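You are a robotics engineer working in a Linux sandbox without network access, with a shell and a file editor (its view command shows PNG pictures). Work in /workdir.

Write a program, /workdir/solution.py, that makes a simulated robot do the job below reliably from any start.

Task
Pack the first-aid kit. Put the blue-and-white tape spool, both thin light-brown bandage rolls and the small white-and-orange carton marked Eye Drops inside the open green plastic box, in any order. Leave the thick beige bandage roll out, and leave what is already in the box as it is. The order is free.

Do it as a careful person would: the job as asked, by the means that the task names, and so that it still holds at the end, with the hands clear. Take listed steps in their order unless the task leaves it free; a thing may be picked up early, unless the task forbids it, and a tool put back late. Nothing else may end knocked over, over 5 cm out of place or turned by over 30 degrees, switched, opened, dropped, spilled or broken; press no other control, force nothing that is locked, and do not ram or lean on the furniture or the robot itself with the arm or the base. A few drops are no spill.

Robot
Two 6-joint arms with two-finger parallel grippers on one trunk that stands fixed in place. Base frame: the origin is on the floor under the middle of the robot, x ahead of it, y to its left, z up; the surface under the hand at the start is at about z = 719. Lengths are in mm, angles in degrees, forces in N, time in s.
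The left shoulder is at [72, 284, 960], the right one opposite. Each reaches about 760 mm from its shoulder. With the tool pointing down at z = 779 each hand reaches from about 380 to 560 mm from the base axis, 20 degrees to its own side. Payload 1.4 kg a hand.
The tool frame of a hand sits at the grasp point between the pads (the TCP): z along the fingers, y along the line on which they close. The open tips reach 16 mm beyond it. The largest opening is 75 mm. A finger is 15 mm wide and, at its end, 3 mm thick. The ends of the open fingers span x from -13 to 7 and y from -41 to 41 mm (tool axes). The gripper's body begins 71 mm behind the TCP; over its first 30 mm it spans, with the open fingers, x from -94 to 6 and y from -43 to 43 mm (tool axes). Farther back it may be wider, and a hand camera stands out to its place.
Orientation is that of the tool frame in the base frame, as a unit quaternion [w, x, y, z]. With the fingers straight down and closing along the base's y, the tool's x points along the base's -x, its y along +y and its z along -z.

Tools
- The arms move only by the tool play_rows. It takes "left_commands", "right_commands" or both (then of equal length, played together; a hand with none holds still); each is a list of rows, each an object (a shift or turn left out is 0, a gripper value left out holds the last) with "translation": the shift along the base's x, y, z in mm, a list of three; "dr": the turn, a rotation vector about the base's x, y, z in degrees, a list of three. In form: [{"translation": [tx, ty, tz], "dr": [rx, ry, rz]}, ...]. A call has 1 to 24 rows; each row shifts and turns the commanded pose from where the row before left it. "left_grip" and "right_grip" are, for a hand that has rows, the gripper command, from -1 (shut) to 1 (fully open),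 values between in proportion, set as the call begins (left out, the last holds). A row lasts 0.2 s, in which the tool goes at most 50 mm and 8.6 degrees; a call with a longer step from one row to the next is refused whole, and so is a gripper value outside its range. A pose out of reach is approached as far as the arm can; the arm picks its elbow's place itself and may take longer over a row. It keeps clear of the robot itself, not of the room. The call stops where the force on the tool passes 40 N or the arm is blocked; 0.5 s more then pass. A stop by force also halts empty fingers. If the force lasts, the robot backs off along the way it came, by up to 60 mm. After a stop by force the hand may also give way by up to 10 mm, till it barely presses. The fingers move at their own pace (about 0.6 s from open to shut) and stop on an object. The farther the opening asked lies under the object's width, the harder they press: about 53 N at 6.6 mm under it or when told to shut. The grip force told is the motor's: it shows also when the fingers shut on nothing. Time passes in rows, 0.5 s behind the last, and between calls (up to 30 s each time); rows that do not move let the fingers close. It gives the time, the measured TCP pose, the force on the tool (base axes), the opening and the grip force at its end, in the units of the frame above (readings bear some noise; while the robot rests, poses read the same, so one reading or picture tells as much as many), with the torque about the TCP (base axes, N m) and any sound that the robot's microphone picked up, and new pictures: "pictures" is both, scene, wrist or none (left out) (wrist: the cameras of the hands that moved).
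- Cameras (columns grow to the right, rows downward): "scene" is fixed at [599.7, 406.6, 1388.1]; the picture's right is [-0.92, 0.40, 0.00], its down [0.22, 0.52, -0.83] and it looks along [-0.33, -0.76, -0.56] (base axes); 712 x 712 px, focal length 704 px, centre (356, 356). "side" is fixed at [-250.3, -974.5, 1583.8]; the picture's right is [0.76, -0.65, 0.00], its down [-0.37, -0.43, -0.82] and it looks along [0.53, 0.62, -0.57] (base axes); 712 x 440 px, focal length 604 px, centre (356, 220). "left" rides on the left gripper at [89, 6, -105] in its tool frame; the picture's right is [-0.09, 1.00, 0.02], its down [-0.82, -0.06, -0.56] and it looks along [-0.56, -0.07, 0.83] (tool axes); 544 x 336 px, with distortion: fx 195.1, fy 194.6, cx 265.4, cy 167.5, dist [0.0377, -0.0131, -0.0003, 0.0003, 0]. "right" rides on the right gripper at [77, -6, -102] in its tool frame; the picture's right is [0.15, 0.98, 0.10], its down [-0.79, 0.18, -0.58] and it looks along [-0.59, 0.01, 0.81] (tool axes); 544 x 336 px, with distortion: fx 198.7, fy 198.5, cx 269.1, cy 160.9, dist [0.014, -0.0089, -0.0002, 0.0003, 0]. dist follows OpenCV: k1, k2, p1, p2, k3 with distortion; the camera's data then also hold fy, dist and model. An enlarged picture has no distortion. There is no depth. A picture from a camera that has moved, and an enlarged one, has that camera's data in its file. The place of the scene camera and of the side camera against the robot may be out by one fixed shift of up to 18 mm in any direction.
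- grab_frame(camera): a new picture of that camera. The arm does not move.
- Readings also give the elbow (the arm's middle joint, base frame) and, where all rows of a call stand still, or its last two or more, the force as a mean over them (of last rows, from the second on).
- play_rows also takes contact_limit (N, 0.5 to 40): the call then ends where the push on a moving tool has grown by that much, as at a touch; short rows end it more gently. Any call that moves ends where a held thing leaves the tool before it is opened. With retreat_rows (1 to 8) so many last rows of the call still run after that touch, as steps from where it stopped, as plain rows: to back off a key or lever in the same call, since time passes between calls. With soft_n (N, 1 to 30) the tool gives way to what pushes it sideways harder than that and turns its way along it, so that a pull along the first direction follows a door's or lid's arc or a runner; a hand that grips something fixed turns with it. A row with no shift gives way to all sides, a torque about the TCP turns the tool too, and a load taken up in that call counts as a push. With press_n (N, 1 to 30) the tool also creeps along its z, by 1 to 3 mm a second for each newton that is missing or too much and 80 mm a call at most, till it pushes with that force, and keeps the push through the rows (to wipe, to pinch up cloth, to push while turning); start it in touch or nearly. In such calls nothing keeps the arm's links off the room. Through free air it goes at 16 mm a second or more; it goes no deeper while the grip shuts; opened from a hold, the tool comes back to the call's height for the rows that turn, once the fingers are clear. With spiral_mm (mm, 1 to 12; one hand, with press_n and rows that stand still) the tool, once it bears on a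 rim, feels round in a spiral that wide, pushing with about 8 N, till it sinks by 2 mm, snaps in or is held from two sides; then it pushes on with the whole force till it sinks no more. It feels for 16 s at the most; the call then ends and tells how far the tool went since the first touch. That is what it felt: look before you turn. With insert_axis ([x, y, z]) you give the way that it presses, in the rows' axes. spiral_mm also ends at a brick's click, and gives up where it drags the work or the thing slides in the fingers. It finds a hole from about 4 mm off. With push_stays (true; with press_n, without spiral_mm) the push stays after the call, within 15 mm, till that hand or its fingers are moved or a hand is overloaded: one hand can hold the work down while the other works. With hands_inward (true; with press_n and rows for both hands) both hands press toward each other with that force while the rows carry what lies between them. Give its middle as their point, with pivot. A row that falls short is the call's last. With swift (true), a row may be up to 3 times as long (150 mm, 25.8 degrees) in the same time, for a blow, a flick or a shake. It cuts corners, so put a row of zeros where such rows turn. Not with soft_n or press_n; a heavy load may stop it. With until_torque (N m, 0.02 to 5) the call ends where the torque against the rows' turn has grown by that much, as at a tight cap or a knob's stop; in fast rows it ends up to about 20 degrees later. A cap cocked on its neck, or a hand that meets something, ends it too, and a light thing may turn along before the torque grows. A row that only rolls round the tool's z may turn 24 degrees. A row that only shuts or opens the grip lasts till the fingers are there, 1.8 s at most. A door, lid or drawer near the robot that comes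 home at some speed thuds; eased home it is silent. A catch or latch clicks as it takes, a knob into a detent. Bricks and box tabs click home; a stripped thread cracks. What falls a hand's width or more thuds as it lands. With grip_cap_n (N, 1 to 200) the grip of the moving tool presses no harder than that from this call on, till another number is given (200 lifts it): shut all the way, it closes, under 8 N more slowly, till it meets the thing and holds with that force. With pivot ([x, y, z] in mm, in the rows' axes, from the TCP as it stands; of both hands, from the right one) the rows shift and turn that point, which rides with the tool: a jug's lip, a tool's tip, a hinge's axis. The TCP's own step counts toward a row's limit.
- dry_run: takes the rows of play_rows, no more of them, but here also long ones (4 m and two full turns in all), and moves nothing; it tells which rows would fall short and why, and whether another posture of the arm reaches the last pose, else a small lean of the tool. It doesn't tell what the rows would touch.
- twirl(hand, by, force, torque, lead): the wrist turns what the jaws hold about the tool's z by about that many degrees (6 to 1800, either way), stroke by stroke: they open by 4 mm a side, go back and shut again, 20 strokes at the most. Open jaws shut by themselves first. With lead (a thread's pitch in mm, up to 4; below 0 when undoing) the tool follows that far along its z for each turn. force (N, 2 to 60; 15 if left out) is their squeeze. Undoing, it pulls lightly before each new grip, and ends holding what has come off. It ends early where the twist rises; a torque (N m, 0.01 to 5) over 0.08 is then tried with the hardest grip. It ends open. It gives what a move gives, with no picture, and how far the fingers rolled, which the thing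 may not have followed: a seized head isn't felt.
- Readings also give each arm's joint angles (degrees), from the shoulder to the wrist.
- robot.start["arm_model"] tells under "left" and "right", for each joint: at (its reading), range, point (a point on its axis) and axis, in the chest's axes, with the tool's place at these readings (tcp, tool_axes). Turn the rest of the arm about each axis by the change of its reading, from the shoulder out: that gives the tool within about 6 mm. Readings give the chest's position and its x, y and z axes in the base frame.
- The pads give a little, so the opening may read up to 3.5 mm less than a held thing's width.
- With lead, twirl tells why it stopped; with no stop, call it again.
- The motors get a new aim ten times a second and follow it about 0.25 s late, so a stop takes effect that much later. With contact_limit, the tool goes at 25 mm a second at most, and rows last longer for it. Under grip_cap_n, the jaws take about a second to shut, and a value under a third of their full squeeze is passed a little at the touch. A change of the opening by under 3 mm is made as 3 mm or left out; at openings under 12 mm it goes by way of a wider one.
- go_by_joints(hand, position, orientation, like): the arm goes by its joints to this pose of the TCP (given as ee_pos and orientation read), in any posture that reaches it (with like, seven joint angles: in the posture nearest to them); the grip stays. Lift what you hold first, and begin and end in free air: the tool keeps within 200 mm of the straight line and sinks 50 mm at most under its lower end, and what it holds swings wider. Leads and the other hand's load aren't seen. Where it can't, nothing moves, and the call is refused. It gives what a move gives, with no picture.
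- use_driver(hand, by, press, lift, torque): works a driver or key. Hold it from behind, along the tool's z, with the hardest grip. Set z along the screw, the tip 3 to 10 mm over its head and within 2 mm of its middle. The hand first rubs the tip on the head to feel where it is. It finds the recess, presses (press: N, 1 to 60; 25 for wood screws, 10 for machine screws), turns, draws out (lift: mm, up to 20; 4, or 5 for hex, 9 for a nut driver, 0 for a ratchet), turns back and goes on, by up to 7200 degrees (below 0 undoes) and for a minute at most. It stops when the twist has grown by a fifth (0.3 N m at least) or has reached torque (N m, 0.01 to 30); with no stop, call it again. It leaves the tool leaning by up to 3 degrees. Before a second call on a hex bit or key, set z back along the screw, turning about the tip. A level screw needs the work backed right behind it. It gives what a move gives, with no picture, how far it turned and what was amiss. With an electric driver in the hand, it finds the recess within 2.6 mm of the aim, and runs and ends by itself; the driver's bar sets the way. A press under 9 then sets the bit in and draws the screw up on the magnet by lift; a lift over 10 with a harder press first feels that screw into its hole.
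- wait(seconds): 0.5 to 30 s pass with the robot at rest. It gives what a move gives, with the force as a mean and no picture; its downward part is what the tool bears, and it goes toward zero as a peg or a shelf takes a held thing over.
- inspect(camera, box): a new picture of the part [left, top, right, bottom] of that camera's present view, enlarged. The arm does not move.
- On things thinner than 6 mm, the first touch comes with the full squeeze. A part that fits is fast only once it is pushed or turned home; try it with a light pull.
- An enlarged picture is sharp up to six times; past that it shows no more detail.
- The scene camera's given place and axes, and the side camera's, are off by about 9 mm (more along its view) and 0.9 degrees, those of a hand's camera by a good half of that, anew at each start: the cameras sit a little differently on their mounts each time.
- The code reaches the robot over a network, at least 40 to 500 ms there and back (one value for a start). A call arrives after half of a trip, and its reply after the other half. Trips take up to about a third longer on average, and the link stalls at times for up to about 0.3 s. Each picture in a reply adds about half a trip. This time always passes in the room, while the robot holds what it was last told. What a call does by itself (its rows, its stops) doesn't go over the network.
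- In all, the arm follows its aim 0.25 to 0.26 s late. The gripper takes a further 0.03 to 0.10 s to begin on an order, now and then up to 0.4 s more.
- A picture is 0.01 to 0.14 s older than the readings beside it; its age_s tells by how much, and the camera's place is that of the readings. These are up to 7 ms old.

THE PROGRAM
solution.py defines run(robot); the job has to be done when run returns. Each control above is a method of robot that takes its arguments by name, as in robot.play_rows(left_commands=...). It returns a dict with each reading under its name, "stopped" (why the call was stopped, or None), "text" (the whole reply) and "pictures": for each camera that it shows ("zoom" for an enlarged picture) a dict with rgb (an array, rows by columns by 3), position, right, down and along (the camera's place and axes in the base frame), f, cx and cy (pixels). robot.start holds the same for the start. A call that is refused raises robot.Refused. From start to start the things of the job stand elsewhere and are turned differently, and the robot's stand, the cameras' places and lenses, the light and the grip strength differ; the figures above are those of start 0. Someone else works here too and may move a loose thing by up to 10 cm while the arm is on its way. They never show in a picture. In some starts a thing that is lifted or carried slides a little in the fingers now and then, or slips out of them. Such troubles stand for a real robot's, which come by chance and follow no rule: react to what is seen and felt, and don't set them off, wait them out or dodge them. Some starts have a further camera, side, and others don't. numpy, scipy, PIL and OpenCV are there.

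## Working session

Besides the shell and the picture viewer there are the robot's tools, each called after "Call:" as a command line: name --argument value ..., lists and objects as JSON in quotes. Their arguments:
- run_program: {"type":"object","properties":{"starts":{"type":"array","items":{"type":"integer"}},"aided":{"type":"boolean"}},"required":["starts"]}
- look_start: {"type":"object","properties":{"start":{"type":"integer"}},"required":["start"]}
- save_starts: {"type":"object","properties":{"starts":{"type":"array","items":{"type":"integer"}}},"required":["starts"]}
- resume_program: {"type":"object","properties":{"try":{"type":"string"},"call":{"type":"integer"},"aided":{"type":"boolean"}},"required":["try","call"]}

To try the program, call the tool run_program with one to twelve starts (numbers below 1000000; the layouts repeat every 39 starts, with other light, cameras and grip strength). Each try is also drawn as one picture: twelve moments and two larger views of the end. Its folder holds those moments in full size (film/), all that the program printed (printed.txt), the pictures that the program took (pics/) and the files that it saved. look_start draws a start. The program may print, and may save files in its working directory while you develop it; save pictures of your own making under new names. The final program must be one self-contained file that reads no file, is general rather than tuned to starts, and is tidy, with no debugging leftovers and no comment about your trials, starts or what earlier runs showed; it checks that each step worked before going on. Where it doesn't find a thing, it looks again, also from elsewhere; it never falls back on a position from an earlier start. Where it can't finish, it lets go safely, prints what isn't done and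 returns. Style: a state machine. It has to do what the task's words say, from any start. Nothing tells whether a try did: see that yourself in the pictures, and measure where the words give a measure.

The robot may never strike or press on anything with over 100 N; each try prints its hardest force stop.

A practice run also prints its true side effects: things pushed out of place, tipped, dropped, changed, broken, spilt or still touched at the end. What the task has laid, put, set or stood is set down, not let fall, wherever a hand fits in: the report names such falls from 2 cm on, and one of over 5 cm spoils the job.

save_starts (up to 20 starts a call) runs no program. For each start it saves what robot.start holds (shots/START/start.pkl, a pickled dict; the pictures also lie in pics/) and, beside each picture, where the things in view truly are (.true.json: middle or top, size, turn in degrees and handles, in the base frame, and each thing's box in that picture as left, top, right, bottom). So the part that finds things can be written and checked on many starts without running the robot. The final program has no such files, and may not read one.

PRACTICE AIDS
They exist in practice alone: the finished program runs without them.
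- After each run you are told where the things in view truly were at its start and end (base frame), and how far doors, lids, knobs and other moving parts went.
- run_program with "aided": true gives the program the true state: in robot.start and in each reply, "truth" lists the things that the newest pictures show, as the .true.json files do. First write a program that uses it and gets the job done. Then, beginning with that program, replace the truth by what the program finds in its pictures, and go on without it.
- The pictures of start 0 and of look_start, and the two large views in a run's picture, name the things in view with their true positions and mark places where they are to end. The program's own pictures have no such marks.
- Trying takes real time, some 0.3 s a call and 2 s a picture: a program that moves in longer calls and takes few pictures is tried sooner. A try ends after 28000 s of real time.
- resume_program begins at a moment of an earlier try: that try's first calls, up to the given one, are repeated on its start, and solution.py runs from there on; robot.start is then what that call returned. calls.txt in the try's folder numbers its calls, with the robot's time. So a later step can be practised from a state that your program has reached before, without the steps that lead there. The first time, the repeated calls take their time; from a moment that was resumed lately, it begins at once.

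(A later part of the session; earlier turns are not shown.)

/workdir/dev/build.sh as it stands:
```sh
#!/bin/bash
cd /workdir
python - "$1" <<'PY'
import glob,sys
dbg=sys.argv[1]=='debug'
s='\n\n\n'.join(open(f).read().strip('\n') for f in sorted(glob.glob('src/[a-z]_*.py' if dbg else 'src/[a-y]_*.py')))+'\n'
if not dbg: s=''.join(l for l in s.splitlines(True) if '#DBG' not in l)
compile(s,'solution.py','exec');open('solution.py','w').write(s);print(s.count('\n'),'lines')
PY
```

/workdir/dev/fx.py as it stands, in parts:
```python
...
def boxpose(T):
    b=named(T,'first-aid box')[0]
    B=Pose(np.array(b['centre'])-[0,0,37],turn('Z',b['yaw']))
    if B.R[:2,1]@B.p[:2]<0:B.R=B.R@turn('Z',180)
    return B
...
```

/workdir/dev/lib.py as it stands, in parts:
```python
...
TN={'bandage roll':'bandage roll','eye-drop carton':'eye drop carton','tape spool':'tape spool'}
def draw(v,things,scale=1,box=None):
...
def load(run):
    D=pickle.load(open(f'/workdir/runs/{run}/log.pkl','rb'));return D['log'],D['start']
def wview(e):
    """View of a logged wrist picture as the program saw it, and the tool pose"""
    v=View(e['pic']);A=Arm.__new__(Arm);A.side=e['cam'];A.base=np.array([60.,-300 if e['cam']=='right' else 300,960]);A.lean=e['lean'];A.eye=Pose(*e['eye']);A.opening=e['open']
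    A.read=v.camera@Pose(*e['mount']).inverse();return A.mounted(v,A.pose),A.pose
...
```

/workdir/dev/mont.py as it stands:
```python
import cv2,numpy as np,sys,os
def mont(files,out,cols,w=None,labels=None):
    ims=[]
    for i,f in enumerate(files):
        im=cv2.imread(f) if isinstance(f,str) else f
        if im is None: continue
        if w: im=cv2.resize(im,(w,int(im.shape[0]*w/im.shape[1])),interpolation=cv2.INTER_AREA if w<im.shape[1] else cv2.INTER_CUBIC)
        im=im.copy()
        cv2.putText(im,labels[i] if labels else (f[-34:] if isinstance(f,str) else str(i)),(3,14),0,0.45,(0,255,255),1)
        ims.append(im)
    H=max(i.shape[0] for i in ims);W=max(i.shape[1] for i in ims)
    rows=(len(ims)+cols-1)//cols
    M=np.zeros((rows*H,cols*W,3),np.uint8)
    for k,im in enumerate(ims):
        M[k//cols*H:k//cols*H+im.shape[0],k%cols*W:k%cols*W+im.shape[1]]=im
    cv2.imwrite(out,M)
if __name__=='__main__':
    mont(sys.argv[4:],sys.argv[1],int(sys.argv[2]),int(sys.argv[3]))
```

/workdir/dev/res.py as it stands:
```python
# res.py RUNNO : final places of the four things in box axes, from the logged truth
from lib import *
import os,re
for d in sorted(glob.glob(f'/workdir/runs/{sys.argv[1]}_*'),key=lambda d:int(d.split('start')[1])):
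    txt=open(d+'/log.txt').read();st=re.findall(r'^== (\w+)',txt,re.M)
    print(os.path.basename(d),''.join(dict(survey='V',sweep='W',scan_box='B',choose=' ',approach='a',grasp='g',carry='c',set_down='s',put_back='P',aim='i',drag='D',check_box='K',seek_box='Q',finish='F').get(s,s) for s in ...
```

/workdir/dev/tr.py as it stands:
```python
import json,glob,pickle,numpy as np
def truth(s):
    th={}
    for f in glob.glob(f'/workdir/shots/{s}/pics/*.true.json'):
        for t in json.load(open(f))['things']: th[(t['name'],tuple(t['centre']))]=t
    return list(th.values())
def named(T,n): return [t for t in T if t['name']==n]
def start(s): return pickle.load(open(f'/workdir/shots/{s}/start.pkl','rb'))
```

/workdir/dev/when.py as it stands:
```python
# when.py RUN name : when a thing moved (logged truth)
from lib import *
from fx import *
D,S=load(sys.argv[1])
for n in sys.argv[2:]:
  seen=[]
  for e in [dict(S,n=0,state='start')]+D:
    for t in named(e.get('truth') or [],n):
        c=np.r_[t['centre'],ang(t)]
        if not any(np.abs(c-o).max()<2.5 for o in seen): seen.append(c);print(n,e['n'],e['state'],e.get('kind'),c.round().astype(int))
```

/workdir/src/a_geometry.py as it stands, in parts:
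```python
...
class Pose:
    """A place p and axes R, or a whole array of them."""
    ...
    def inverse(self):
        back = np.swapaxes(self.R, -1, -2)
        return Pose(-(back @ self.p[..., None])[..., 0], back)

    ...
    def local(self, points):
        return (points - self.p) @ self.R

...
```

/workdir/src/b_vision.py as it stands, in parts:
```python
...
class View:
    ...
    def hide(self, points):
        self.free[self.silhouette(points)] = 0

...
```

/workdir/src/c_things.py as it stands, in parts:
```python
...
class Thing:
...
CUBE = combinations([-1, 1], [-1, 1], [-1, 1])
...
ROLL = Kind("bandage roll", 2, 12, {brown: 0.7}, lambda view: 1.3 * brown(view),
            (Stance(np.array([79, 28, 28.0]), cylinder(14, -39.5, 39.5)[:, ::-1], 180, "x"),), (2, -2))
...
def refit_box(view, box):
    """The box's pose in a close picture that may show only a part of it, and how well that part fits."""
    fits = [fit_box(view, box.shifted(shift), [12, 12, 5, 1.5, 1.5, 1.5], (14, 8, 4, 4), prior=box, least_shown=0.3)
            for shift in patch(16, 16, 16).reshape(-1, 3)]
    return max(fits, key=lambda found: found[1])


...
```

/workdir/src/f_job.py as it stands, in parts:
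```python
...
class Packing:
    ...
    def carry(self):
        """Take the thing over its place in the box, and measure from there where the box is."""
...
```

View /workdir/view/a.png

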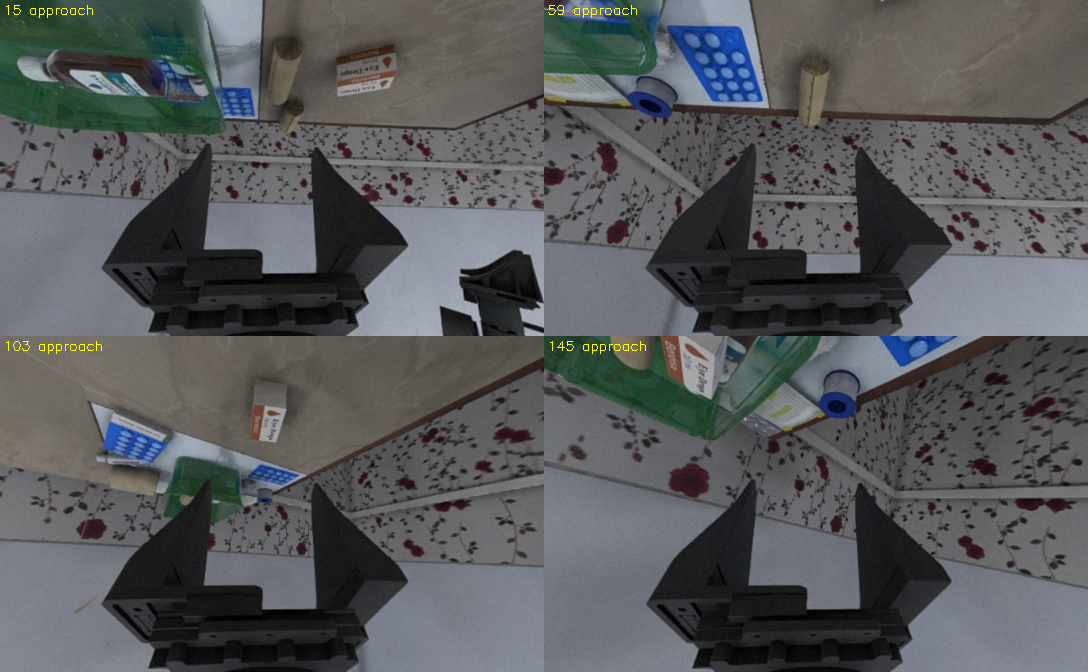

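```bash
cd /workdir/dev; cat > e48.py <<'E'
# grip offset: true centre of the held thing against the expected one (thing axes), corrected by the box's offset in the same picture
from lib import *
from fx import *
for pat in sys.argv[1:]:
  A={k:[] for k in 'bet'}
  for d in sorted(glob.glob(f'../runs/{pat}_*')):
    D,S=load(d[8:])
    for e in D:
        if e.get('cam') and e['state']=='carry' and e.get('truth') and named(e['truth'],'first-aid box'):
            v,tool=wview(e);o=tool@Pose(*e['grip']).inverse();c=named(e['truth'],TN[e['kind']])
            if not c: continue
            t=np.array(max(c,key=lambda t:t['centre'][2])['centre'],float)
            v.hide(o.carry(1.2*CUBE*e['stance']/2));b,s=refit_box(v,Pose(*e['box']))
            if s>.8: A[e['kind'][0]].append(o.local(b.carry(boxpose(e['truth']).local(t))))
  for k,x in A.items():
    x=np.array(x);print(pat,k,len(x),'mean',x.mean(0),'sd',x.std(0),'x:',x[:,0].round().astype(int))
E
python e48.py 013 014 015
```

```text
013 b 16 mean [ 3.5  0.9 -4.2] sd [ 5.8  1.6  3.7] x: [ 7  0 17  3  9 -2  4  5 -3  5  5  3 11 -7  4 -5]
013 e 8 mean [ 4.7 -0.3 -2.4] sd [ 1.4  1.2  1.9] x: [ 3  5  4  5  7  5  5  3]
013 t 7 mean [-1.3  0.1  1.3] sd [ 2.6  1.2  0.9] x: [-1 -3 -3 -1  4 -4 -2]
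014 b 13 mean [ 2.1  0.4 -3.2] sd [ 5.5  1.0  3.5] x: [ 5 -3  9 -5  0  0 -1 12 -6  5  6  7 -3]
014 e 7 mean [ 3.7 -0.2 -3.7] sd [ 2.3  0.9  2.1] x: [ 1  1  6  6  5  1  6]
014 t 7 mean [ 0.3  1.2 -0.6] sd [ 4.0  1.5  2.7] x: [-6 -3  0  3  4 -1  6]
015 b 16 mean [ 2.1 -0.2 -3.1] sd [ 7.6  1.7  3.3] x: [  0   3  15  -2   9 -11  18  -6   1   6   4  -2   7  -9  -2   5]
015 e 8 mean [ 1.2  0.1 -3.3] sd [ 1.9  0.5  2.1] x: [-2  1  4 -1  4  1  1  2]
015 t 8 mean [-0.2  0.4  1.5] sd [ 2.9  0.7  3.6] x: [ 3 -2  3 -4  3 -2 -4  0]
```

```bash
cd /workdir/dev; cat > e49.py <<'E'
# in-hand fit of the held roll
from lib import *
from fx import *
ims=[];lab=[];A=[]
def samples(pats,kinds):
 for pat in pats:
  for d in sorted(glob.glob(f'../runs/{pat}_*')):
    D,S=load(d[8:])
    for e in D:
        if e.get('cam') and e['state']=='carry' and e.get('truth') and named(e['truth'],'first-aid box') and e['kind'][0] in kinds:
            v,tool=wview(e);o=tool@Pose(*e['grip']).inverse();c=named(e['truth'],TN[e['kind']])
            if not c: continue
            tt=max(c,key=lambda t:t['centre'][2]);t=np.array(tt['centre'],float);fr=v.free.copy()
            v.hide(o.carry(1.2*CUBE*e['stance']/2));b,s=refit_box(v,Pose(*e['box']));v.free=fr
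            if s>.8: yield f"{d[8:11]}/{d[17:]}/{e['n']}",v,o,o.local(b.carry(boxpose(e['truth']).local(t))),e,tt
if __name__=='__main__':
  for tag,v,o,off,e,tt in samples(sys.argv[1:],'b'):
    ims.append(draw(v,[Thing(ROLL,ROLL.stances[0],o)],2)[100:460,360:720]);lab.append(f"{off.round()} o{e['open']}");print(tag,e['open'],{k:x for k,x in tt.items() if k in('size','radius','length','diameter')})
  mont(ims,'/workdir/view/a.png',6,300,lab)
E
python e49.py 015 | head -6
```

```text
015/44/30 24.0 {}
015/44/74 23.5 {}
015/45/30 23.8 {}
015/45/72 24.1 {}
015/47/32 23.5 {}
015/47/76 24.2 {}
```

View /workdir/view/a.png

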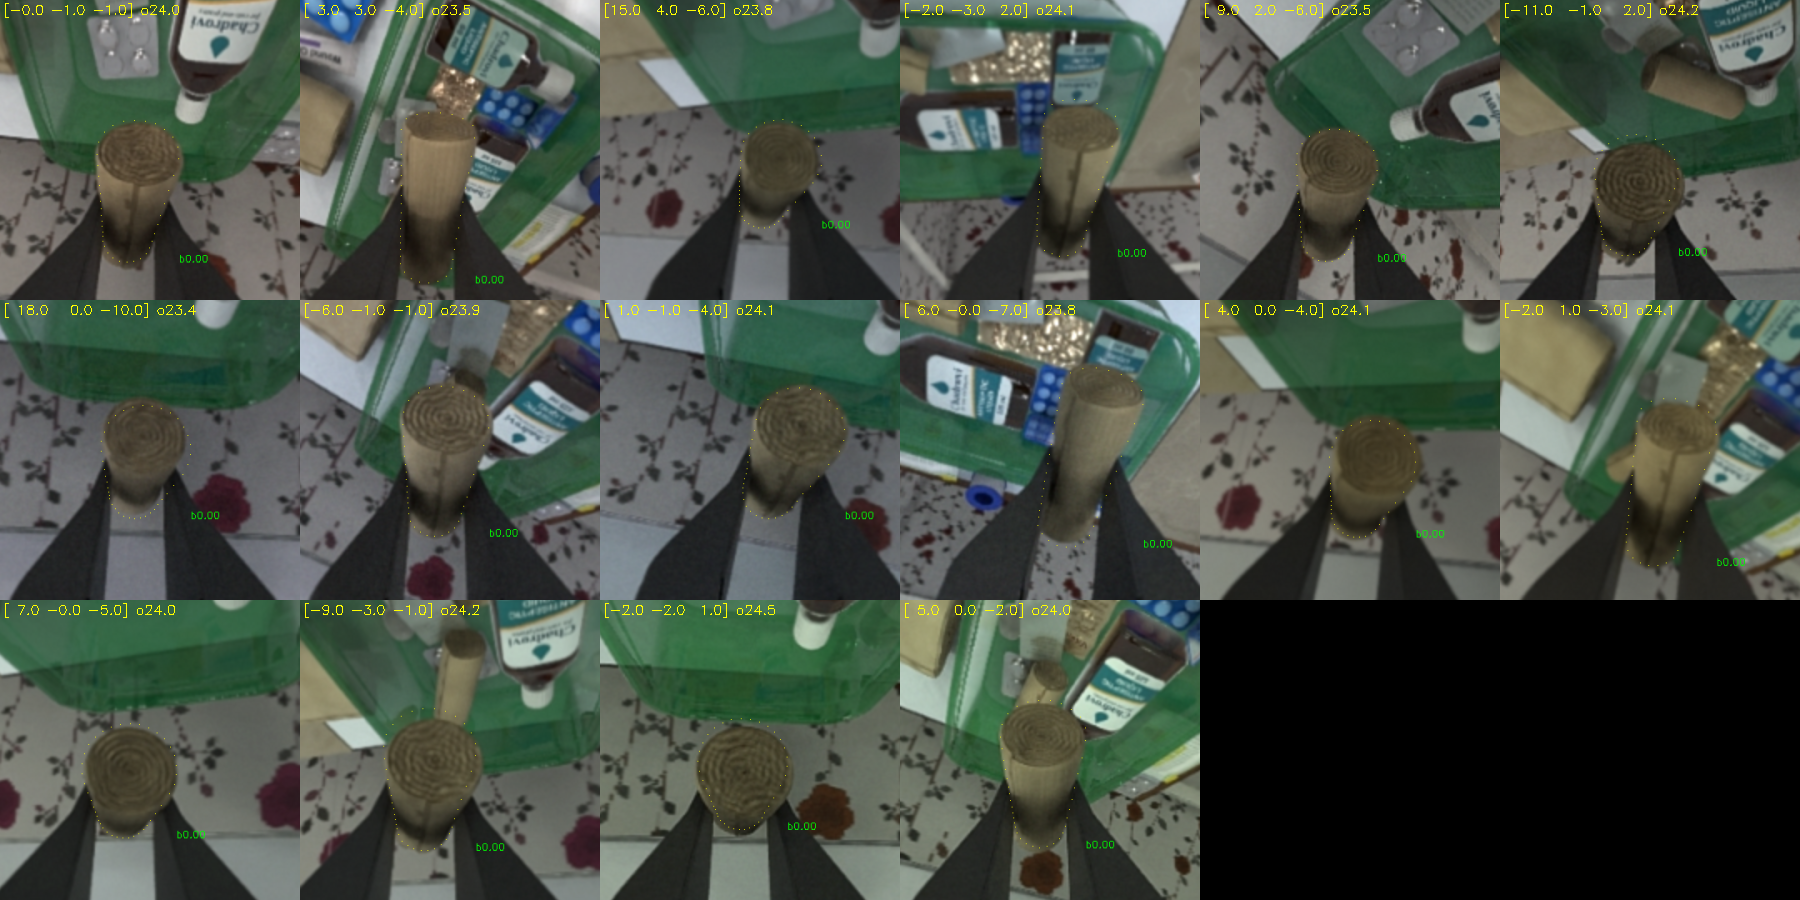

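```bash
cd /workdir; dev/build.sh debug
```

```text
1473 lines
```

Call:
run_program --starts '[51,53,55,56,57,58,78,79,80,81]' --aided true

```text
start 51: the program ran to its end; ended at 414 s after 194 calls; force stops 0; side effects: none; picture: runs/016_start51/film.png
truly, at the start (base frame, mm): tape spool middle [706.0, -198.0, 736.0], turned 91.0 degrees; first-aid box middle [633.0, -338.0, 760.0], turned -128.0 degrees; bandage roll middle [547.0, -107.0, 736.0]; bandage roll middle [504.0, -205.0, 735.0]; eye drop carton middle [350.0, -27.0, 738.0], turned -61.0 degrees; plaster pack middle [475.0, -372.0, 729.0], turned -131.0 degrees; tablet strip middle [482.0, -379.0, 737.0], turned -131.0 degrees; antiseptic bottle middle [569.0, -287.0, 739.0], turned -38.0 degrees; tube cap middle [511.0, -461.0, 734.0], turned -32.0 degrees; ointment tube middle [532.0, -427.0, 729.0], turned -32.0 degrees; medicine spoon middle [577.0, -360.0, 730.0], turned -127.0 degrees; short tablet strip middle [620.0, -254.0, 742.0], turned 51.0 degrees; vitamin strip middle [607.0, -335.0, 729.0], turned -127.0 degrees; cut tablet strip middle [612.0, -284.0, 729.0], turned -128.0 degrees; crepe bandage middle [578.0, -452.0, 745.0]; empty foil wrapper middle [616.0, -364.0, 733.0], its own corners [[595.0, -339.0, 732.0], [584.0, -368.0, 733.0], [637.0, -389.0, 732.0], [649.0, -360.0, 731.0]], 100% lying open
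truly, at the end (base frame, mm): tape spool middle [565.0, -292.0, 764.0], turned 69.0 degrees; first-aid box middle [637.0, -340.0, 760.0], turned -127.0 degrees; bandage roll middle [606.0, -344.0, 745.0]; bandage roll middle [685.0, -391.0, 742.0]; eye drop carton middle [655.0, -318.0, 772.0], turned 153.0 degrees; plaster pack middle [475.0, -372.0, 729.0], turned -131.0 degrees; tablet strip middle [482.0, -379.0, 737.0], turned -131.0 degrees; antiseptic bottle middle [572.0, -289.0, 739.0], turned -38.0 degrees; tube cap middle [511.0, -461.0, 734.0], turned -32.0 degrees; ointment tube middle [532.0, -427.0, 729.0], turned -32.0 degrees; medicine spoon middle [581.0, -363.0, 730.0], turned -126.0 degrees; short tablet strip middle [623.0, -256.0, 742.0], turned 52.0 degrees; cut tablet strip middle [615.0, -286.0, 729.0], turned -127.0 degrees; vitamin strip middle [611.0, -337.0, 729.0], turned -127.0 degrees; crepe bandage middle [578.0, -452.0, 745.0]; empty foil wrapper middle [620.0, -366.0, 732.0], its own corners [[599.0, -341.0, 732.0], [588.0, -369.0, 733.0], [641.0, -391.0, 731.0], [653.0, -363.0, 731.0]], 100% lying open

start 53: the program ran to its end; ended at 372 s after 199 calls; force stops 0; side effects: none; picture: runs/016_start53/film.png
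truly, at the start (base frame, mm): tape spool middle [709.0, -326.0, 731.0], turned 123.0 degrees; first-aid box middle [603.0, -435.0, 755.0], turned -140.0 degrees; bandage roll middle [564.0, -191.0, 731.0]; bandage roll middle [503.0, -280.0, 730.0]; eye drop carton middle [376.0, -104.0, 733.0], turned 44.0 degrees; plaster pack middle [439.0, -438.0, 723.0], turned -146.0 degrees; tablet strip middle [444.0, -447.0, 732.0], turned -146.0 degrees; antiseptic bottle middle [550.0, -372.0, 733.0], turned -49.0 degrees; tube cap middle [459.0, -531.0, 729.0], turned -44.0 degrees; ointment tube middle [486.0, -503.0, 724.0], turned -44.0 degrees; bottle cap middle [583.0, -344.0, 733.0], turned -49.0 degrees; medicine spoon middle [543.0, -446.0, 724.0], turned -138.0 degrees; short tablet strip middle [607.0, -351.0, 737.0], turned 40.0 degrees
truly, at the end (base frame, mm): tape spool middle [551.0, -381.0, 759.0], turned 93.0 degrees; first-aid box middle [604.0, -437.0, 755.0], turned -139.0 degrees; bandage roll middle [570.0, -437.0, 739.0]; bandage roll middle [630.0, -506.0, 737.0]; eye drop carton middle [645.0, -442.0, 766.0], turned -37.0 degrees; plaster pack middle [439.0, -438.0, 723.0], turned -146.0 degrees; tablet strip middle [444.0, -447.0, 732.0], turned -146.0 degrees; antiseptic bottle middle [551.0, -376.0, 733.0], turned -50.0 degrees; tube cap middle [459.0, -531.0, 729.0], turned -44.0 degrees; ointment tube middle [486.0, -503.0, 724.0], turned -44.0 degrees; bottle cap middle [584.0, -348.0, 733.0], turned -50.0 degrees; medicine spoon middle [545.0, -448.0, 724.0], turned -138.0 degrees; short tablet strip middle [608.0, -353.0, 737.0], turned 40.0 degrees; cut tablet strip middle [594.0, -380.0, 724.0], turned -139.0 degrees

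start 55: the program ran to its end; ended at 396 s after 189 calls; force stops 0; side effects: none; picture: runs/016_start55/film.png
truly, at the start (base frame, mm): tape spool middle [691.0, -239.0, 727.0], turned 116.0 degrees; first-aid box middle [600.0, -354.0, 751.0], turned -134.0 degrees; bandage roll middle [540.0, -115.0, 726.0]; bandage roll middle [487.0, -208.0, 726.0]; eye drop carton middle [512.0, -51.0, 729.0], turned -76.0 degrees; tablet strip middle [447.0, -376.0, 727.0], turned -131.0 degrees; plaster pack middle [440.0, -369.0, 719.0], turned -132.0 degrees; antiseptic bottle middle [542.0, -296.0, 729.0], turned -44.0 degrees; tube cap middle [465.0, -463.0, 725.0], turned -39.0 degrees; ointment tube middle [490.0, -432.0, 720.0], turned -39.0 degrees; medicine spoon middle [542.0, -370.0, 720.0], turned -133.0 degrees; bottle cap middle [573.0, -266.0, 729.0], turned -44.0 degrees; crepe bandage middle [533.0, -462.0, 736.0]; vitamin strip middle [575.0, -348.0, 720.0], turned -134.0 degrees; short tablet strip middle [597.0, -270.0, 733.0], turned 45.0 degrees; cut tablet strip middle [586.0, -298.0, 719.0], turned -134.0 degrees
truly, at the end (base frame, mm): tape spool middle [532.0, -296.0, 754.0], turned 109.0 degrees; first-aid box middle [600.0, -354.0, 751.0], turned -134.0 degrees; bandage roll middle [579.0, -357.0, 735.0]; bandage roll middle [643.0, -410.0, 733.0]; eye drop carton middle [625.0, -342.0, 762.0], turned 146.0 degrees; tablet strip middle [447.0, -376.0, 727.0], turned -131.0 degrees; plaster pack middle [440.0, -369.0, 719.0], turned -132.0 degrees; antiseptic bottle middle [542.0, -296.0, 729.0], turned -44.0 degrees; tube cap middle [465.0, -463.0, 725.0], turned -39.0 degrees; ointment tube middle [490.0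, -432.0, 720.0], turned -39.0 degrees; medicine spoon middle [542.0, -370.0, 720.0], turned -133.0 degrees; bottle cap middle [572.0, -265.0, 729.0], turned -44.0 degrees; crepe bandage middle [533.0, -462.0, 736.0]; vitamin strip middle [576.0, -348.0, 720.0], turned -134.0 degrees; short tablet strip middle [597.0, -270.0, 733.0], turned 45.0 degrees; cut tablet strip middle [586.0, -298.0, 719.0], turned -134.0 degrees

start 56: the program ran to its end; ended at 380 s after 198 calls; force stops 0; side effects: medicine spoon tipped; picture: runs/016_start56/film.png
truly, at the start (base frame, mm): tape spool middle [730.0, -250.0, 736.0], turned 84.0 degrees; first-aid box middle [647.0, -387.0, 760.0], turned -132.0 degrees; bandage roll middle [579.0, -150.0, 736.0]; bandage roll middle [529.0, -246.0, 735.0]; eye drop carton middle [541.0, -53.0, 738.0], turned 105.0 degrees; tablet strip middle [489.0, -415.0, 737.0], turned -138.0 degrees; plaster pack middle [482.0, -407.0, 729.0], turned -139.0 degrees; antiseptic bottle middle [587.0, -332.0, 739.0], turned -42.0 degrees; tube cap middle [516.0, -501.0, 734.0], turned -37.0 degrees; ointment tube middle [539.0, -469.0, 729.0], turned -37.0 degrees; medicine spoon middle [590.0, -405.0, 730.0], turned -131.0 degrees; vitamin strip middle [621.0, -382.0, 729.0], turned -132.0 degrees; short tablet strip middle [641.0, -303.0, 742.0], turned 47.0 degrees; cut tablet strip middle [631.0, -332.0, 729.0], turned -132.0 degrees; crepe bandage middle [584.0, -497.0, 745.0]; empty foil wrapper middle [628.0, -412.0, 733.0], its own corners [[609.0, -386.0, 732.0], [596.0, -414.0, 733.0], [648.0, -439.0, 732.0], [661.0, -411.0, 731.0]], 100% lying open
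truly, at the end (base frame, mm): tape spool middle [577.0, -334.0, 764.0], turned 53.0 degrees; first-aid box middle [646.0, -388.0, 760.0], turned -133.0 degrees; bandage roll middle [676.0, -443.0, 743.0]; bandage roll middle [614.0, -410.0, 739.0]; eye drop carton middle [663.0, -366.0, 772.0], turned -33.0 degrees; tablet strip middle [489.0, -415.0, 737.0], turned -138.0 degrees; plaster pack middle [482.0, -407.0, 729.0], turned -139.0 degrees; antiseptic bottle middle [588.0, -332.0, 739.0], turned -43.0 degrees; tube cap middle [516.0, -501.0, 734.0], turned -37.0 degrees; ointment tube middle [539.0, -469.0, 729.0], turned -37.0 degrees; vitamin strip middle [622.0, -381.0, 729.0], turned -133.0 degrees; short tablet strip middle [640.0, -305.0, 742.0], turned 47.0 degrees; crepe bandage middle [584.0, -497.0, 745.0]; empty foil wrapper middle [625.0, -425.0, 730.0], its own corners [[612.0, -396.0, 731.0], [595.0, -415.0, 735.0], [637.0, -455.0, 735.0], [656.0, -434.0, 730.0]], 97% lying open; left bench drawer middle [238.0, -303.0, 594.0], slid to 0.0 (shut 0.0, open 330.0); tablet strip middle [642.0, -225.0, 726.0], turned -39.0 degrees
truly, parts that move: left bench drawer slides from 0 (shut) to 330 (open) mm: 0 at the start, 0 to 0 on the way, 0 at the end

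start 57: the program ran to its end; ended at 382 s after 193 calls; force stops 0; side effects: none; picture: runs/016_start57/film.png
truly, at the start (base frame, mm): tape spool middle [705.0, -299.0, 743.0], turned -45.0 degrees; first-aid box middle [617.0, -440.0, 767.0], turned -138.0 degrees; bandage roll middle [570.0, -198.0, 742.0]; bandage roll middle [512.0, -288.0, 742.0]; eye drop carton middle [474.0, -119.0, 745.0], turned -110.0 degrees; tablet strip middle [462.0, -462.0, 743.0], turned -132.0 degrees; plaster pack middle [455.0, -454.0, 735.0], turned -132.0 degrees; tube cap middle [476.0, -541.0, 741.0], turned -42.0 degrees; antiseptic bottle middle [562.0, -379.0, 745.0], turned -48.0 degrees; ointment tube middle [502.0, -512.0, 736.0], turned -42.0 degrees; medicine spoon middle [558.0, -453.0, 736.0], turned -136.0 degrees; crepe bandage middle [544.0, -544.0, 752.0]; bottle cap middle [594.0, -350.0, 745.0], turned -48.0 degrees; vitamin strip middle [592.0, -433.0, 736.0], turned -137.0 degrees; cut tablet strip middle [605.0, -384.0, 735.0], turned -138.0 degrees; empty foil wrapper middle [596.0, -463.0, 739.0], its own corners [[579.0, -435.0, 739.0], [563.0, -462.0, 739.0], [613.0, -492.0, 738.0], [629.0, -465.0, 738.0]], 100% lying open
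truly, at the end (base frame, mm): tape spool middle [554.0, -385.0, 780.0], turned -68.0 degrees; first-aid box middle [620.0, -443.0, 767.0], turned -137.0 degrees; bandage roll middle [581.0, -456.0, 745.0]; bandage roll middle [656.0, -503.0, 749.0]; eye drop carton middle [634.0, -419.0, 779.0], turned 146.0 degrees; tablet strip middle [462.0, -462.0, 743.0], turned -132.0 degrees; plaster pack middle [455.0, -454.0, 735.0], turned -132.0 degrees; tube cap middle [476.0, -541.0, 741.0], turned -42.0 degrees; ointment tube middle [502.0, -512.0, 736.0], turned -42.0 degrees; antiseptic bottle middle [566.0, -383.0, 745.0], turned -46.0 degrees; medicine spoon middle [561.0, -457.0, 737.0], turned -138.0 degrees; crepe bandage middle [544.0, -544.0, 752.0]; bottle cap middle [597.0, -353.0, 745.0], turned -46.0 degrees; short tablet strip middle [619.0, -359.0, 749.0], turned 43.0 degrees; vitamin strip middle [603.0, -434.0, 736.0], turned -134.0 degrees; cut tablet strip middle [609.0, -384.0, 735.0], turned -136.0 degrees

start 58: the program ran to its end; ended at 400 s after 188 calls; force stops 0; side effects: none; picture: runs/016_start58/film.png
truly, at the start (base frame, mm): tape spool middle [649.0, -361.0, 727.0], turned -117.0 degrees; first-aid box middle [577.0, -470.0, 751.0], turned -139.0 degrees; bandage roll middle [535.0, -227.0, 727.0]; bandage roll middle [474.0, -316.0, 726.0]; eye drop carton middle [367.0, -287.0, 729.0], turned -136.0 degrees; tablet strip middle [419.0, -477.0, 728.0], turned -147.0 degrees; plaster pack middle [414.0, -468.0, 719.0], turned -147.0 degrees; antiseptic bottle middle [523.0, -408.0, 729.0], turned -49.0 degrees; ointment tube middle [461.0, -540.0, 720.0], turned -43.0 degrees; tube cap middle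 [434.0, -569.0, 725.0], turned -43.0 degrees; medicine spoon middle [517.0, -482.0, 720.0], turned -137.0 degrees; short tablet strip middle [580.0, -386.0, 733.0], turned 41.0 degrees; vitamin strip middle [552.0, -462.0, 720.0], turned -138.0 degrees; cut tablet strip middle [566.0, -414.0, 720.0], turned -139.0 degrees; crepe bandage middle [502.0, -573.0, 736.0]; empty foil wrapper middle [555.0, -493.0, 723.0], its own corners [[539.0, -465.0, 723.0], [523.0, -491.0, 723.0], [572.0, -522.0, 722.0], [588.0, -495.0, 722.0]], 100% lying open
truly, at the end (base frame, mm): tape spool middle [509.0, -397.0, 760.0], turned -130.0 degrees; first-aid box middle [573.0, -466.0, 751.0], turned -140.0 degrees; bandage roll middle [593.0, -528.0, 734.0]; bandage roll middle [549.0, -467.0, 735.0]; eye drop carton middle [599.0, -457.0, 762.0], turned 141.0 degrees; tablet strip middle [419.0, -477.0, 728.0], turned -147.0 degrees; plaster pack middle [414.0, -468.0, 719.0], turned -147.0 degrees; antiseptic bottle middle [517.0, -403.0, 729.0], turned -45.0 degrees; ointment tube middle [461.0, -540.0, 720.0], turned -43.0 degrees; tube cap middle [434.0, -569.0, 725.0], turned -43.0 degrees; medicine spoon middle [514.0, -477.0, 720.0], turned -138.0 degrees; short tablet strip middle [578.0, -382.0, 733.0], turned 40.0 degrees; vitamin strip middle [548.0, -458.0, 720.0], turned -139.0 degrees; empty foil wrapper middle [552.0, -489.0, 723.0], its own corners [[535.0, -461.0, 723.0], [519.0, -487.0, 723.0], [568.0, -517.0, 722.0], [584.0, -491.0, 722.0]], 100% lying open; crepe bandage middle [502.0, -573.0, 736.0]; tablet strip middle [590.0, -308.0, 717.0], turned -45.0 degrees
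truly, parts that move: left bench drawer slides from 0 (shut) to 330 (open) mm: 0 at the start, 0 to 0 on the way, 0 at the end

start 78: the program ran to its end; ended at 403 s after 189 calls; force stops 0; side effects: none; picture: runs/016_start78/film.png
truly, at the start (base frame, mm): tape spool middle [626.0, -308.0, 732.0], turned -93.0 degrees; first-aid box middle [542.0, -437.0, 756.0], turned -137.0 degrees; bandage roll middle [492.0, -195.0, 732.0]; bandage roll middle [435.0, -286.0, 731.0]; eye drop carton middle [343.0, -101.0, 734.0], turned 91.0 degrees; plaster pack middle [380.0, -447.0, 725.0], turned -165.0 degrees; tablet strip middle [382.0, -457.0, 733.0], turned -164.0 degrees; antiseptic bottle middle [486.0, -376.0, 735.0], turned -47.0 degrees; bottle cap middle [518.0, -347.0, 735.0], turned -47.0 degrees; ointment tube middle [428.0, -510.0, 725.0], turned -41.0 degrees; tube cap middle [403.0, -540.0, 730.0], turned -41.0 degrees; medicine spoon middle [483.0, -450.0, 726.0], turned -135.0 degrees; short tablet strip middle [542.0, -352.0, 738.0], turned 43.0 degrees; cut tablet strip middle [530.0, -380.0, 725.0], turned -137.0 degrees; vitamin strip middle [517.0, -430.0, 725.0], turned -136.0 degrees; tablet strip middle [550.0, -274.0, 722.0], turned -43.0 degrees
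truly, at the end (base frame, mm): tape spool middle [482.0, -385.0, 760.0], turned -98.0 degrees; first-aid box middle [543.0, -437.0, 756.0], turned -137.0 degrees; bandage roll middle [508.0, -415.0, 741.0]; bandage roll middle [570.0, -504.0, 739.0]; eye drop carton middle [581.0, -442.0, 767.0], turned -36.0 degrees; tablet strip middle [382.0, -457.0, 733.0], turned -164.0 degrees; plaster pack middle [380.0, -447.0, 725.0], turned -165.0 degrees; antiseptic bottle middle [487.0, -377.0, 735.0], turned -42.0 degrees; bottle cap middle [516.0, -345.0, 735.0], turned -42.0 degrees; ointment tube middle [428.0, -510.0, 725.0], turned -41.0 degrees; tube cap middle [403.0, -540.0, 730.0], turned -41.0 degrees; medicine spoon middle [484.0, -451.0, 726.0], turned -135.0 degrees; short tablet strip middle [543.0, -353.0, 738.0], turned 43.0 degrees; cut tablet strip middle [530.0, -381.0, 725.0], turned -136.0 degrees; vitamin strip middle [517.0, -431.0, 725.0], turned -136.0 degrees; tablet strip middle [550.0, -274.0, 722.0], turned -43.0 degrees

start 79: the program ran to its end; ended at 387 s after 197 calls; force stops 0; side effects: none; picture: runs/016_start79/film.png
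truly, at the start (base frame, mm): tape spool middle [685.0, -350.0, 736.0], turned 135.0 degrees; first-aid box middle [587.0, -453.0, 760.0], turned -138.0 degrees; bandage roll middle [542.0, -211.0, 736.0]; bandage roll middle [483.0, -301.0, 735.0]; eye drop carton middle [254.0, -202.0, 738.0], turned 16.0 degrees; plaster pack middle [426.0, -469.0, 729.0], turned -127.0 degrees; tablet strip middle [434.0, -476.0, 737.0], turned -127.0 degrees; antiseptic bottle middle [532.0, -392.0, 739.0], turned -48.0 degrees; left bench drawer middle [187.0, -330.0, 594.0], slid to 0.0 (shut 0.0, open 330.0); ointment tube middle [471.0, -524.0, 729.0], turned -42.0 degrees; tube cap middle [445.0, -553.0, 734.0], turned -42.0 degrees; medicine spoon middle [528.0, -465.0, 730.0], turned -137.0 degrees; short tablet strip middle [589.0, -369.0, 742.0], turned 41.0 degrees; cut tablet strip middle [576.0, -397.0, 729.0], turned -138.0 degrees; vitamin strip middle [562.0, -446.0, 729.0], turned -137.0 degrees; tablet strip middle [598.0, -291.0, 726.0], turned -44.0 degrees
truly, at the end (base frame, mm): tape spool middle [518.0, -391.0, 763.0], turned 141.0 degrees; first-aid box middle [585.0, -452.0, 760.0], turned -138.0 degrees; bandage roll middle [552.0, -449.0, 745.0]; bandage roll middle [613.0, -518.0, 742.0]; eye drop carton middle [602.0, -434.0, 771.0], turned -39.0 degrees; plaster pack middle [426.0, -469.0, 729.0], turned -127.0 degrees; tablet strip middle [434.0, -476.0, 737.0], turned -127.0 degrees; antiseptic bottle middle [531.0, -389.0, 739.0], turned -49.0 degrees; left bench drawer middle [187.0, -330.0, 594.0], slid to 0.0 (shut 0.0, open 330.0); ointment tube middle [471.0, -524.0, 729.0], turned -42.0 degrees; tube cap middle [445.0, -553.0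, 734.0], turned -42.0 degrees; medicine spoon middle [526.0, -464.0, 730.0], turned -137.0 degrees; short tablet strip middle [588.0, -367.0, 742.0], turned 41.0 degrees; cut tablet strip middle [574.0, -395.0, 729.0], turned -138.0 degrees; vitamin strip middle [560.0, -444.0, 729.0], turned -138.0 degrees; tablet strip middle [598.0, -291.0, 726.0], turned -44.0 degrees
truly, parts that move: left bench drawer slides from 0 (shut) to 330 (open) mm: 0 at the start, 0 to 0 on the way, 0 at the end

start 80: the program ran to its end; ended at 551 s after 218 calls; force stops 0; side effects: none; picture: runs/016_start80/film.png
truly, at the start (base frame, mm): tape spool middle [340.0, 92.0, 741.0], turned 174.0 degrees; first-aid box middle [478.0, 13.0, 765.0], turned -38.0 degrees; bandage roll middle [247.0, -74.0, 740.0]; bandage roll middle [346.0, -117.0, 739.0]; eye drop carton middle [236.0, -338.0, 743.0], turned 17.0 degrees; tablet strip middle [316.0, -5.0, 730.0], turned 56.0 degrees; cotton wool wad middle [389.0, 35.0, 736.0]; short tablet strip middle [395.0, 0.0, 747.0], turned 142.0 degrees; bottle cap middle [393.0, -25.0, 743.0], turned 52.0 degrees; cotton bud pouch middle [416.0, 139.0, 735.0]; cut tablet strip middle [424.0, -8.0, 733.0], turned -38.0 degrees; antiseptic bottle middle [470.0, 58.0, 746.0], turned -37.0 degrees; antiseptic bottle middle [427.0, -51.0, 743.0], turned 52.0 degrees; vitamin strip middle [475.0, -13.0, 734.0], turned -37.0 degrees; bottle cap middle [506.0, 105.0, 746.0], turned -37.0 degrees; plaster pack middle [513.0, -148.0, 733.0], turned -63.0 degrees
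truly, at the end (base frame, mm): tape spool middle [435.0, -49.0, 768.0], turned 157.0 degrees; first-aid box middle [477.0, 13.0, 765.0], turned -37.0 degrees; bandage roll middle [482.0, -7.0, 749.0]; bandage roll middle [528.0, 58.0, 747.0]; eye drop carton middle [443.0, 39.0, 776.0], turned 42.0 degrees; cotton bud pouch middle [416.0, 139.0, 735.0]; plaster pack middle [513.0, -148.0, 733.0], turned -63.0 degrees; tablet strip middle [523.0, -143.0, 741.0], turned -62.0 degrees; foil tablet strip middle [476.0, 197.0, 731.0], turned -40.0 degrees; antiseptic bottle middle [427.0, -51.0, 743.0], turned 53.0 degrees; cotton wool wad middle [389.0, 35.0, 736.0]; tablet strip middle [316.0, -5.0, 730.0], turned 56.0 degrees; bottle cap middle [393.0, -25.0, 743.0], turned 53.0 degrees; short tablet strip middle [392.0, -2.0, 747.0], turned 144.0 degrees; antiseptic bottle middle [465.0, 54.0, 746.0], turned -36.0 degrees; bottle cap middle [500.0, 102.0, 746.0], turned -36.0 degrees

start 81: the program ran to its end; ended at 408 s after 190 calls; force stops 0; side effects: none; picture: runs/016_start81/film.png
truly, at the start (base frame, mm): tape spool middle [655.0, -240.0, 742.0], turned -15.0 degrees; first-aid box middle [570.0, -387.0, 766.0], turned -135.0 degrees; bandage roll middle [514.0, -147.0, 741.0]; bandage roll middle [459.0, -239.0, 740.0]; eye drop carton middle [374.0, -228.0, 744.0], turned 32.0 degrees; tablet strip middle [416.0, -406.0, 742.0], turned -146.0 degrees; plaster pack middle [410.0, -397.0, 734.0], turned -146.0 degrees; tube cap middle [433.0, -493.0, 740.0], turned -40.0 degrees; ointment tube middle [458.0, -463.0, 734.0], turned -40.0 degrees; antiseptic bottle middle [513.0, -328.0, 744.0], turned -45.0 degrees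; medicine spoon middle [512.0, -402.0, 735.0], turned -134.0 degrees; crepe bandage middle [502.0, -493.0, 750.0]; bottle cap middle [544.0, -298.0, 744.0], turned -45.0 degrees; vitamin strip middle [545.0, -380.0, 735.0], turned -135.0 degrees; empty foil wrapper middle [550.0, -411.0, 738.0], its own corners [[532.0, -383.0, 738.0], [517.0, -410.0, 738.0], [568.0, -438.0, 737.0], [583.0, -411.0, 737.0]], 100% lying open; cut tablet strip middle [557.0, -331.0, 734.0], turned -135.0 degrees
truly, at the end (base frame, mm): tape spool middle [500.0, -335.0, 770.0], turned -54.0 degrees; first-aid box middle [570.0, -386.0, 766.0], turned -136.0 degrees; bandage roll middle [588.0, -447.0, 749.0]; bandage roll middle [534.0, -355.0, 749.0]; eye drop carton middle [587.0, -366.0, 777.0], turned -36.0 degrees; tablet strip middle [416.0, -406.0, 742.0], turned -146.0 degrees; plaster pack middle [410.0, -397.0, 734.0], turned -146.0 degrees; tube cap middle [433.0, -493.0, 740.0], turned -40.0 degrees; ointment tube middle [458.0, -463.0, 734.0], turned -40.0 degrees; antiseptic bottle middle [510.0, -327.0, 744.0], turned -40.0 degrees; medicine spoon middle [512.0, -402.0, 735.0], turned -134.0 degrees; crepe bandage middle [502.0, -493.0, 750.0]; bottle cap middle [538.0, -294.0, 744.0], turned -40.0 degrees; vitamin strip middle [545.0, -381.0, 735.0], turned -135.0 degrees; empty foil wrapper middle [549.0, -410.0, 738.0], its own corners [[532.0, -382.0, 738.0], [516.0, -409.0, 738.0], [567.0, -438.0, 737.0], [582.0, -411.0, 737.0]], 100% lying open; cut tablet strip middle [557.0, -331.0, 734.0], turned -135.0 degrees
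```

```bash
cd /workdir/dev; python res.py 016; python fx.py 016 | sed 's/; [a-z -]*\(strip\|cap\|bottle\): [0-9]*mm y-\?[0-9]* t-\?[0-9]*//g'; for s in 56 57; do python when.py 016_start$s 'medicine spoon' 'bandage roll' 'tape spool'| grep -v start; done; python pe.py 016
```

```text
016_start51 VKB aigcsB aigcsB aigcsB aigcsB V F 
016_start53 VKB aaigcsB aigcsB aaigcsB aiaigcsB V F 
016_start55 VKB aigcsB aigcsB aigcsB aigcsB V F 
016_start56 VKB aigcsB aigcsB aigcsB aaigcsB V F 
016_start57 VKB aigcsB aigcsB aigcsB aigcsB V F 
016_start58 VKB aiaigcsB aigcsB aigcsB aigcsB V F 
016_start78 VKB aigcsB aigcsB aigcsB aigcsB V F 
016_start79 VKB aigcsB aigcsB aiaaigcsB aigcsB V F 
016_start80 VKB aigcsB V aiaigcsB aiaaigcsB aigcsB V F 
016_start81 VKB aigcsB aigcsB aigcsB aigcsB V F 
016_start51 band(12,69,19)y89t1 band(22,-22,22)y108t1 eye (-28,1,49)y100t4 tape(5,-86,41)y16t4 | first-aid box: 4mm y1 t0; medicine spoon: 5mm y1 t0; empty foil wrapper: 5mm y-1 t0
016_start53 band(26,-22,21)y110t1 band(26,69,19)y67t0 eye (-28,31,48)y102t4 tape(3,-77,41)y52t5 | antiseptic bottle: 4mm y-1 t0; medicine spoon: 3mm y0 t0; empty foil wrapper: 3mm y-1 t0
016_start55 band(10,70,19)y131t1 band(17,-13,21)y97t2 eye (-26,10,48)y100t4 tape(6,-89,40)y63t5 | 
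016_start56 band(20,59,20)y69t2 band(38,-8,16)y93t1 eye (-28,-3,49)y100t4 tape(8,-87,41)y6t5 | medicine spoon: 6mm y-2 t39; empty foil wrapper: 14mm y-15 t0
016_start57 band(15,68,19)y88t1 band(37,-17,15)y95t1 eye (-27,-8,49)y103t3 tape(9,-87,50)y69t39 | first-aid box: 4mm y1 t0; medicine spoon: 5mm y-2 t18; empty foil wrapper: 6mm y-8 t-1
016_start58 band(19,-15,21)y109t1 band(25,60,20)y72t1 eye (-26,10,48)y101t4 tape(5,-94,46)y10t84 | first-aid box: 6mm y-1 t0; medicine spoon: 6mm y-1 t0; empty foil wrapper: 5mm y0 t0; cotton wool wad: 4mm y4 t0
016_start78 band(11,-40,22)y12t2 band(26,67,20)y69t0 eye (-24,30,48)y101t4 tape(9,-80,41)y39t4 | antiseptic bottle: 1mm y5 t0
016_start79 band(23,-24,22)y109t1 band(23,68,19)y67t0 eye (-25,-2,48)y99t5 tape(9,-90,40)y99t4 | antiseptic bottle: 3mm y-1 t0
016_start80 band(14,67,19)y130t2 band(16,-13,21)y106t1 eye (-43,0,48)y79t4 tape(4,-75,40)y14t3 | tablet strip: 249mm y62 t0
016_start81 band(29,56,20)y71t2 band(4,-47,20)y6t0 eye (-26,-3,48)y100t4 tape(15,-85,41)y82t2 | antiseptic bottle: 3mm y5 t0
medicine spoon 96 scan_box bandage roll [ 587 -407  730 -131    1]
medicine spoon 189 scan_box tape spool [ 590 -411  731 -133   39]
bandage roll 29 carry bandage roll [ 668 -430  863  117    1]
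bandage roll 44 set_down bandage roll [ 679 -442  743  115    1]
bandage roll 50 scan_box bandage roll [ 676 -443  743  116    2]
bandage roll 74 carry bandage roll [ 607 -393  858  156    1]
bandage roll 89 set_down bandage roll [ 616 -399  742  156    1]
bandage roll 96 scan_box bandage roll [ 609 -404  740  144    3]
bandage roll 189 scan_box tape spool [ 614 -410  739  140    1]
tape spool 166 carry tape spool [ 581 -336  853   50   13]
tape spool 182 set_down tape spool [ 583 -338  764   51    6]
tape spool 189 scan_box tape spool [ 577 -334  764   53    5]
medicine spoon 44 set_down bandage roll [ 562 -458  736 -135    0]
medicine spoon 98 scan_box bandage roll [ 562 -459  737 -137   18]
bandage roll 29 carry bandage roll [ 638 -491  866  132    0]
bandage roll 44 set_down bandage roll [ 659 -506  748  132    2]
bandage roll 74 carry bandage roll [ 586 -441  864  143    1]
bandage roll 91 set_down bandage roll [ 593 -446  753  143    0]
bandage roll 98 scan_box bandage roll [ 582 -457  745  139    1]
bandage roll 177 set_down tape spool [ 657 -503  749  131    1]
tape spool 164 carry tape spool [ 558 -384  865  -74   13]
tape spool 177 set_down tape spool [ 556 -386  780  -74   43]
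tape spool 184 scan_box tape spool [ 554 -385  780  -68   39]
start51 b(12,65,y90 l0 t0) e(3,-2,-2,y-1) T(2,1,4) | b(20,-20,y110 l-10 t0) e(-4,1,-8,y-2) T(3,0,-7) | e(-28,-0,y100 l0 t0) e(1,-0,1,y0) T(5,1,3) | t(4,-80,y90 l0 t18) e(-6,3,-2) T(5,-1,-5)
start53 b(24,60,y70 l0 t0) e(7,-7,-1,y-3) T(3,-0,7) | b(24,-20,y110 l-10 t-0) e(-3,-0,-5,y-1) T(2,-1,-1) | e(-28,25,y100 l0 t0) e(4,-4,-0,y2) T(4,-0,4) | t(4,-80,y90 l0 t12) e(3,-1,-2) T(6,-0,-5)
start55 b(16,65,y130 l-10 t-6) e(7,1,-0,y0) T(2,-0,10) | b(16,-10,y100 l0 t0) e(-3,1,-2,y-3) T(0,-1,4) | e(-28,10,y100 l0 t0) e(-2,-1,0,y0) T(4,1,3) | t(4,-80,y90 l0 t12) e(-8,5,-3) T(5,-0,2)
start56 b(20,60,y70 l10 t0) e(-0,1,-0,y-1) T(4,-1,2) | b(28,-20,y110 l-20 t0) e(-2,-10,-12,y-13) T(3,-2,-2) | e(-28,0,y100 l0 t0) e(-2,0,1,y0) T(5,-0,1) | t(8,-75,y90 l0 t12) e(-10,7,-2) T(4,-1,-6)
start57 b(16,65,y90 l0 t0) e(4,-2,-2,y-2) T(5,0,3) | b(24,-15,y100 l-10 t0) e(-9,-10,-8,y-5) T(6,-0,-3) | e(-28,-5,y100 l0 t0) e(1,1,1,y2) T(5,0,4) | t(8,-75,y90 l0 t12) e(-11,6,7) T(3,-1,0)
start58 b(24,60,y70 l0 t0) e(-1,-1,-3,y3) T(7,-1,-6) | b(20,-20,y110 l-10 t-0) e(5,-2,-4,y-1) T(3,-0,-0) | e(-28,5,y100 l0 t0) e(3,-4,-0,y2) T(6,1,3) | t(4,-80,y90 l0 t12) e(-12,7,3) T(1,-2,22)
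start78 b(24,60,y70 l0 t0) e(5,-6,0,y-2) T(4,-1,6) | b(4,-45,y10 l10 t0) e(-0,-9,-1,y2) T(1,-1,4) | e(-28,25,y100 l0 t0) e(2,-5,0,y1) T(3,1,3) | t(8,-80,y90 l0 t6) e(-0,-1,1) T(2,0,1)
start79 b(24,60,y70 l0 t0) e(7,-5,-1,y-2) T(3,-1,5) | b(20,-20,y110 l-10 t-0) e(-6,-1,-4,y-1) T(2,0,0) | e(-32,5,y10 l6 t-6) e(-10,-3,0,y-90) T(4,1,4) | t(8,-80,y90 l0 t18) e(-9,5,-3) T(1,-1,0)
start80 b(16,65,y130 l-10 t-6) e(1,3,2,y-0) T(2,-0,7) | b(20,-15,y110 l-10 t-18) e(1,4,1,y-4) T(2,-2,15) | e(-32,5,y170 l0 t-0) e(-8,9,0,y89) T(1,1,1) | t(8,-80,y90 l0 t0) e(4,6,-3) T(1,0,-2)
start81 b(24,60,y70 l0 t0) e(-5,-2,-3,y-1) T(6,-1,-4) | b(4,-45,y10 l10 t0) e(-2,2,-13,y-5) T(2,-0,-9) | e(-28,-0,y100 l0 t0) e(-3,-0,-0,y-1) T(4,0,3) | t(12,-80,y90 l0 t6) e(-6,1,-2) T(3,-1,-3)
b 20 median [-0.2 -1.4 -2.0  2.6 -0.5  2.5] mad [ 5.6  4.1  2.9  1.0  0.4  5.8]
e 10 median [-0.2 -0.8  0.0  4.0  0.6  3.1] mad [ 3.6  3.5  0.0  1.4  0.4  0.7]
t 10 median [-7.1  4.5 -2.0  2.7 -0.7 -1.2] mad [ 4.9  3.1  1.5  2.1  0.7  3.6]
```

```bash
cd /workdir/dev; python - <<'E'
from lib import *
ims=[];lab=[]
for r in (56,57,58):
    D,S=load(f'016_start{r}');P=[e for e in D if 'pic' in e];sd=[k for k,e in enumerate(P) if e['state']=='set_down']
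    for k in (sd[1],sd[1]+3,sd[3],sd[3]+3):
        rgb=P[k]['pic']['rgb'];ims.append(np.clip(rgb[:240,80:460,::-1]*max(1,105/np.percentile(rgb,60)),0,255).astype(np.uint8));lab.append(f"{r}/{P[k]['n']} {P[k]['state']}")
mont(ims,'/workdir/view/a.png',4,480,lab)
E
```

```text
(no output)
```

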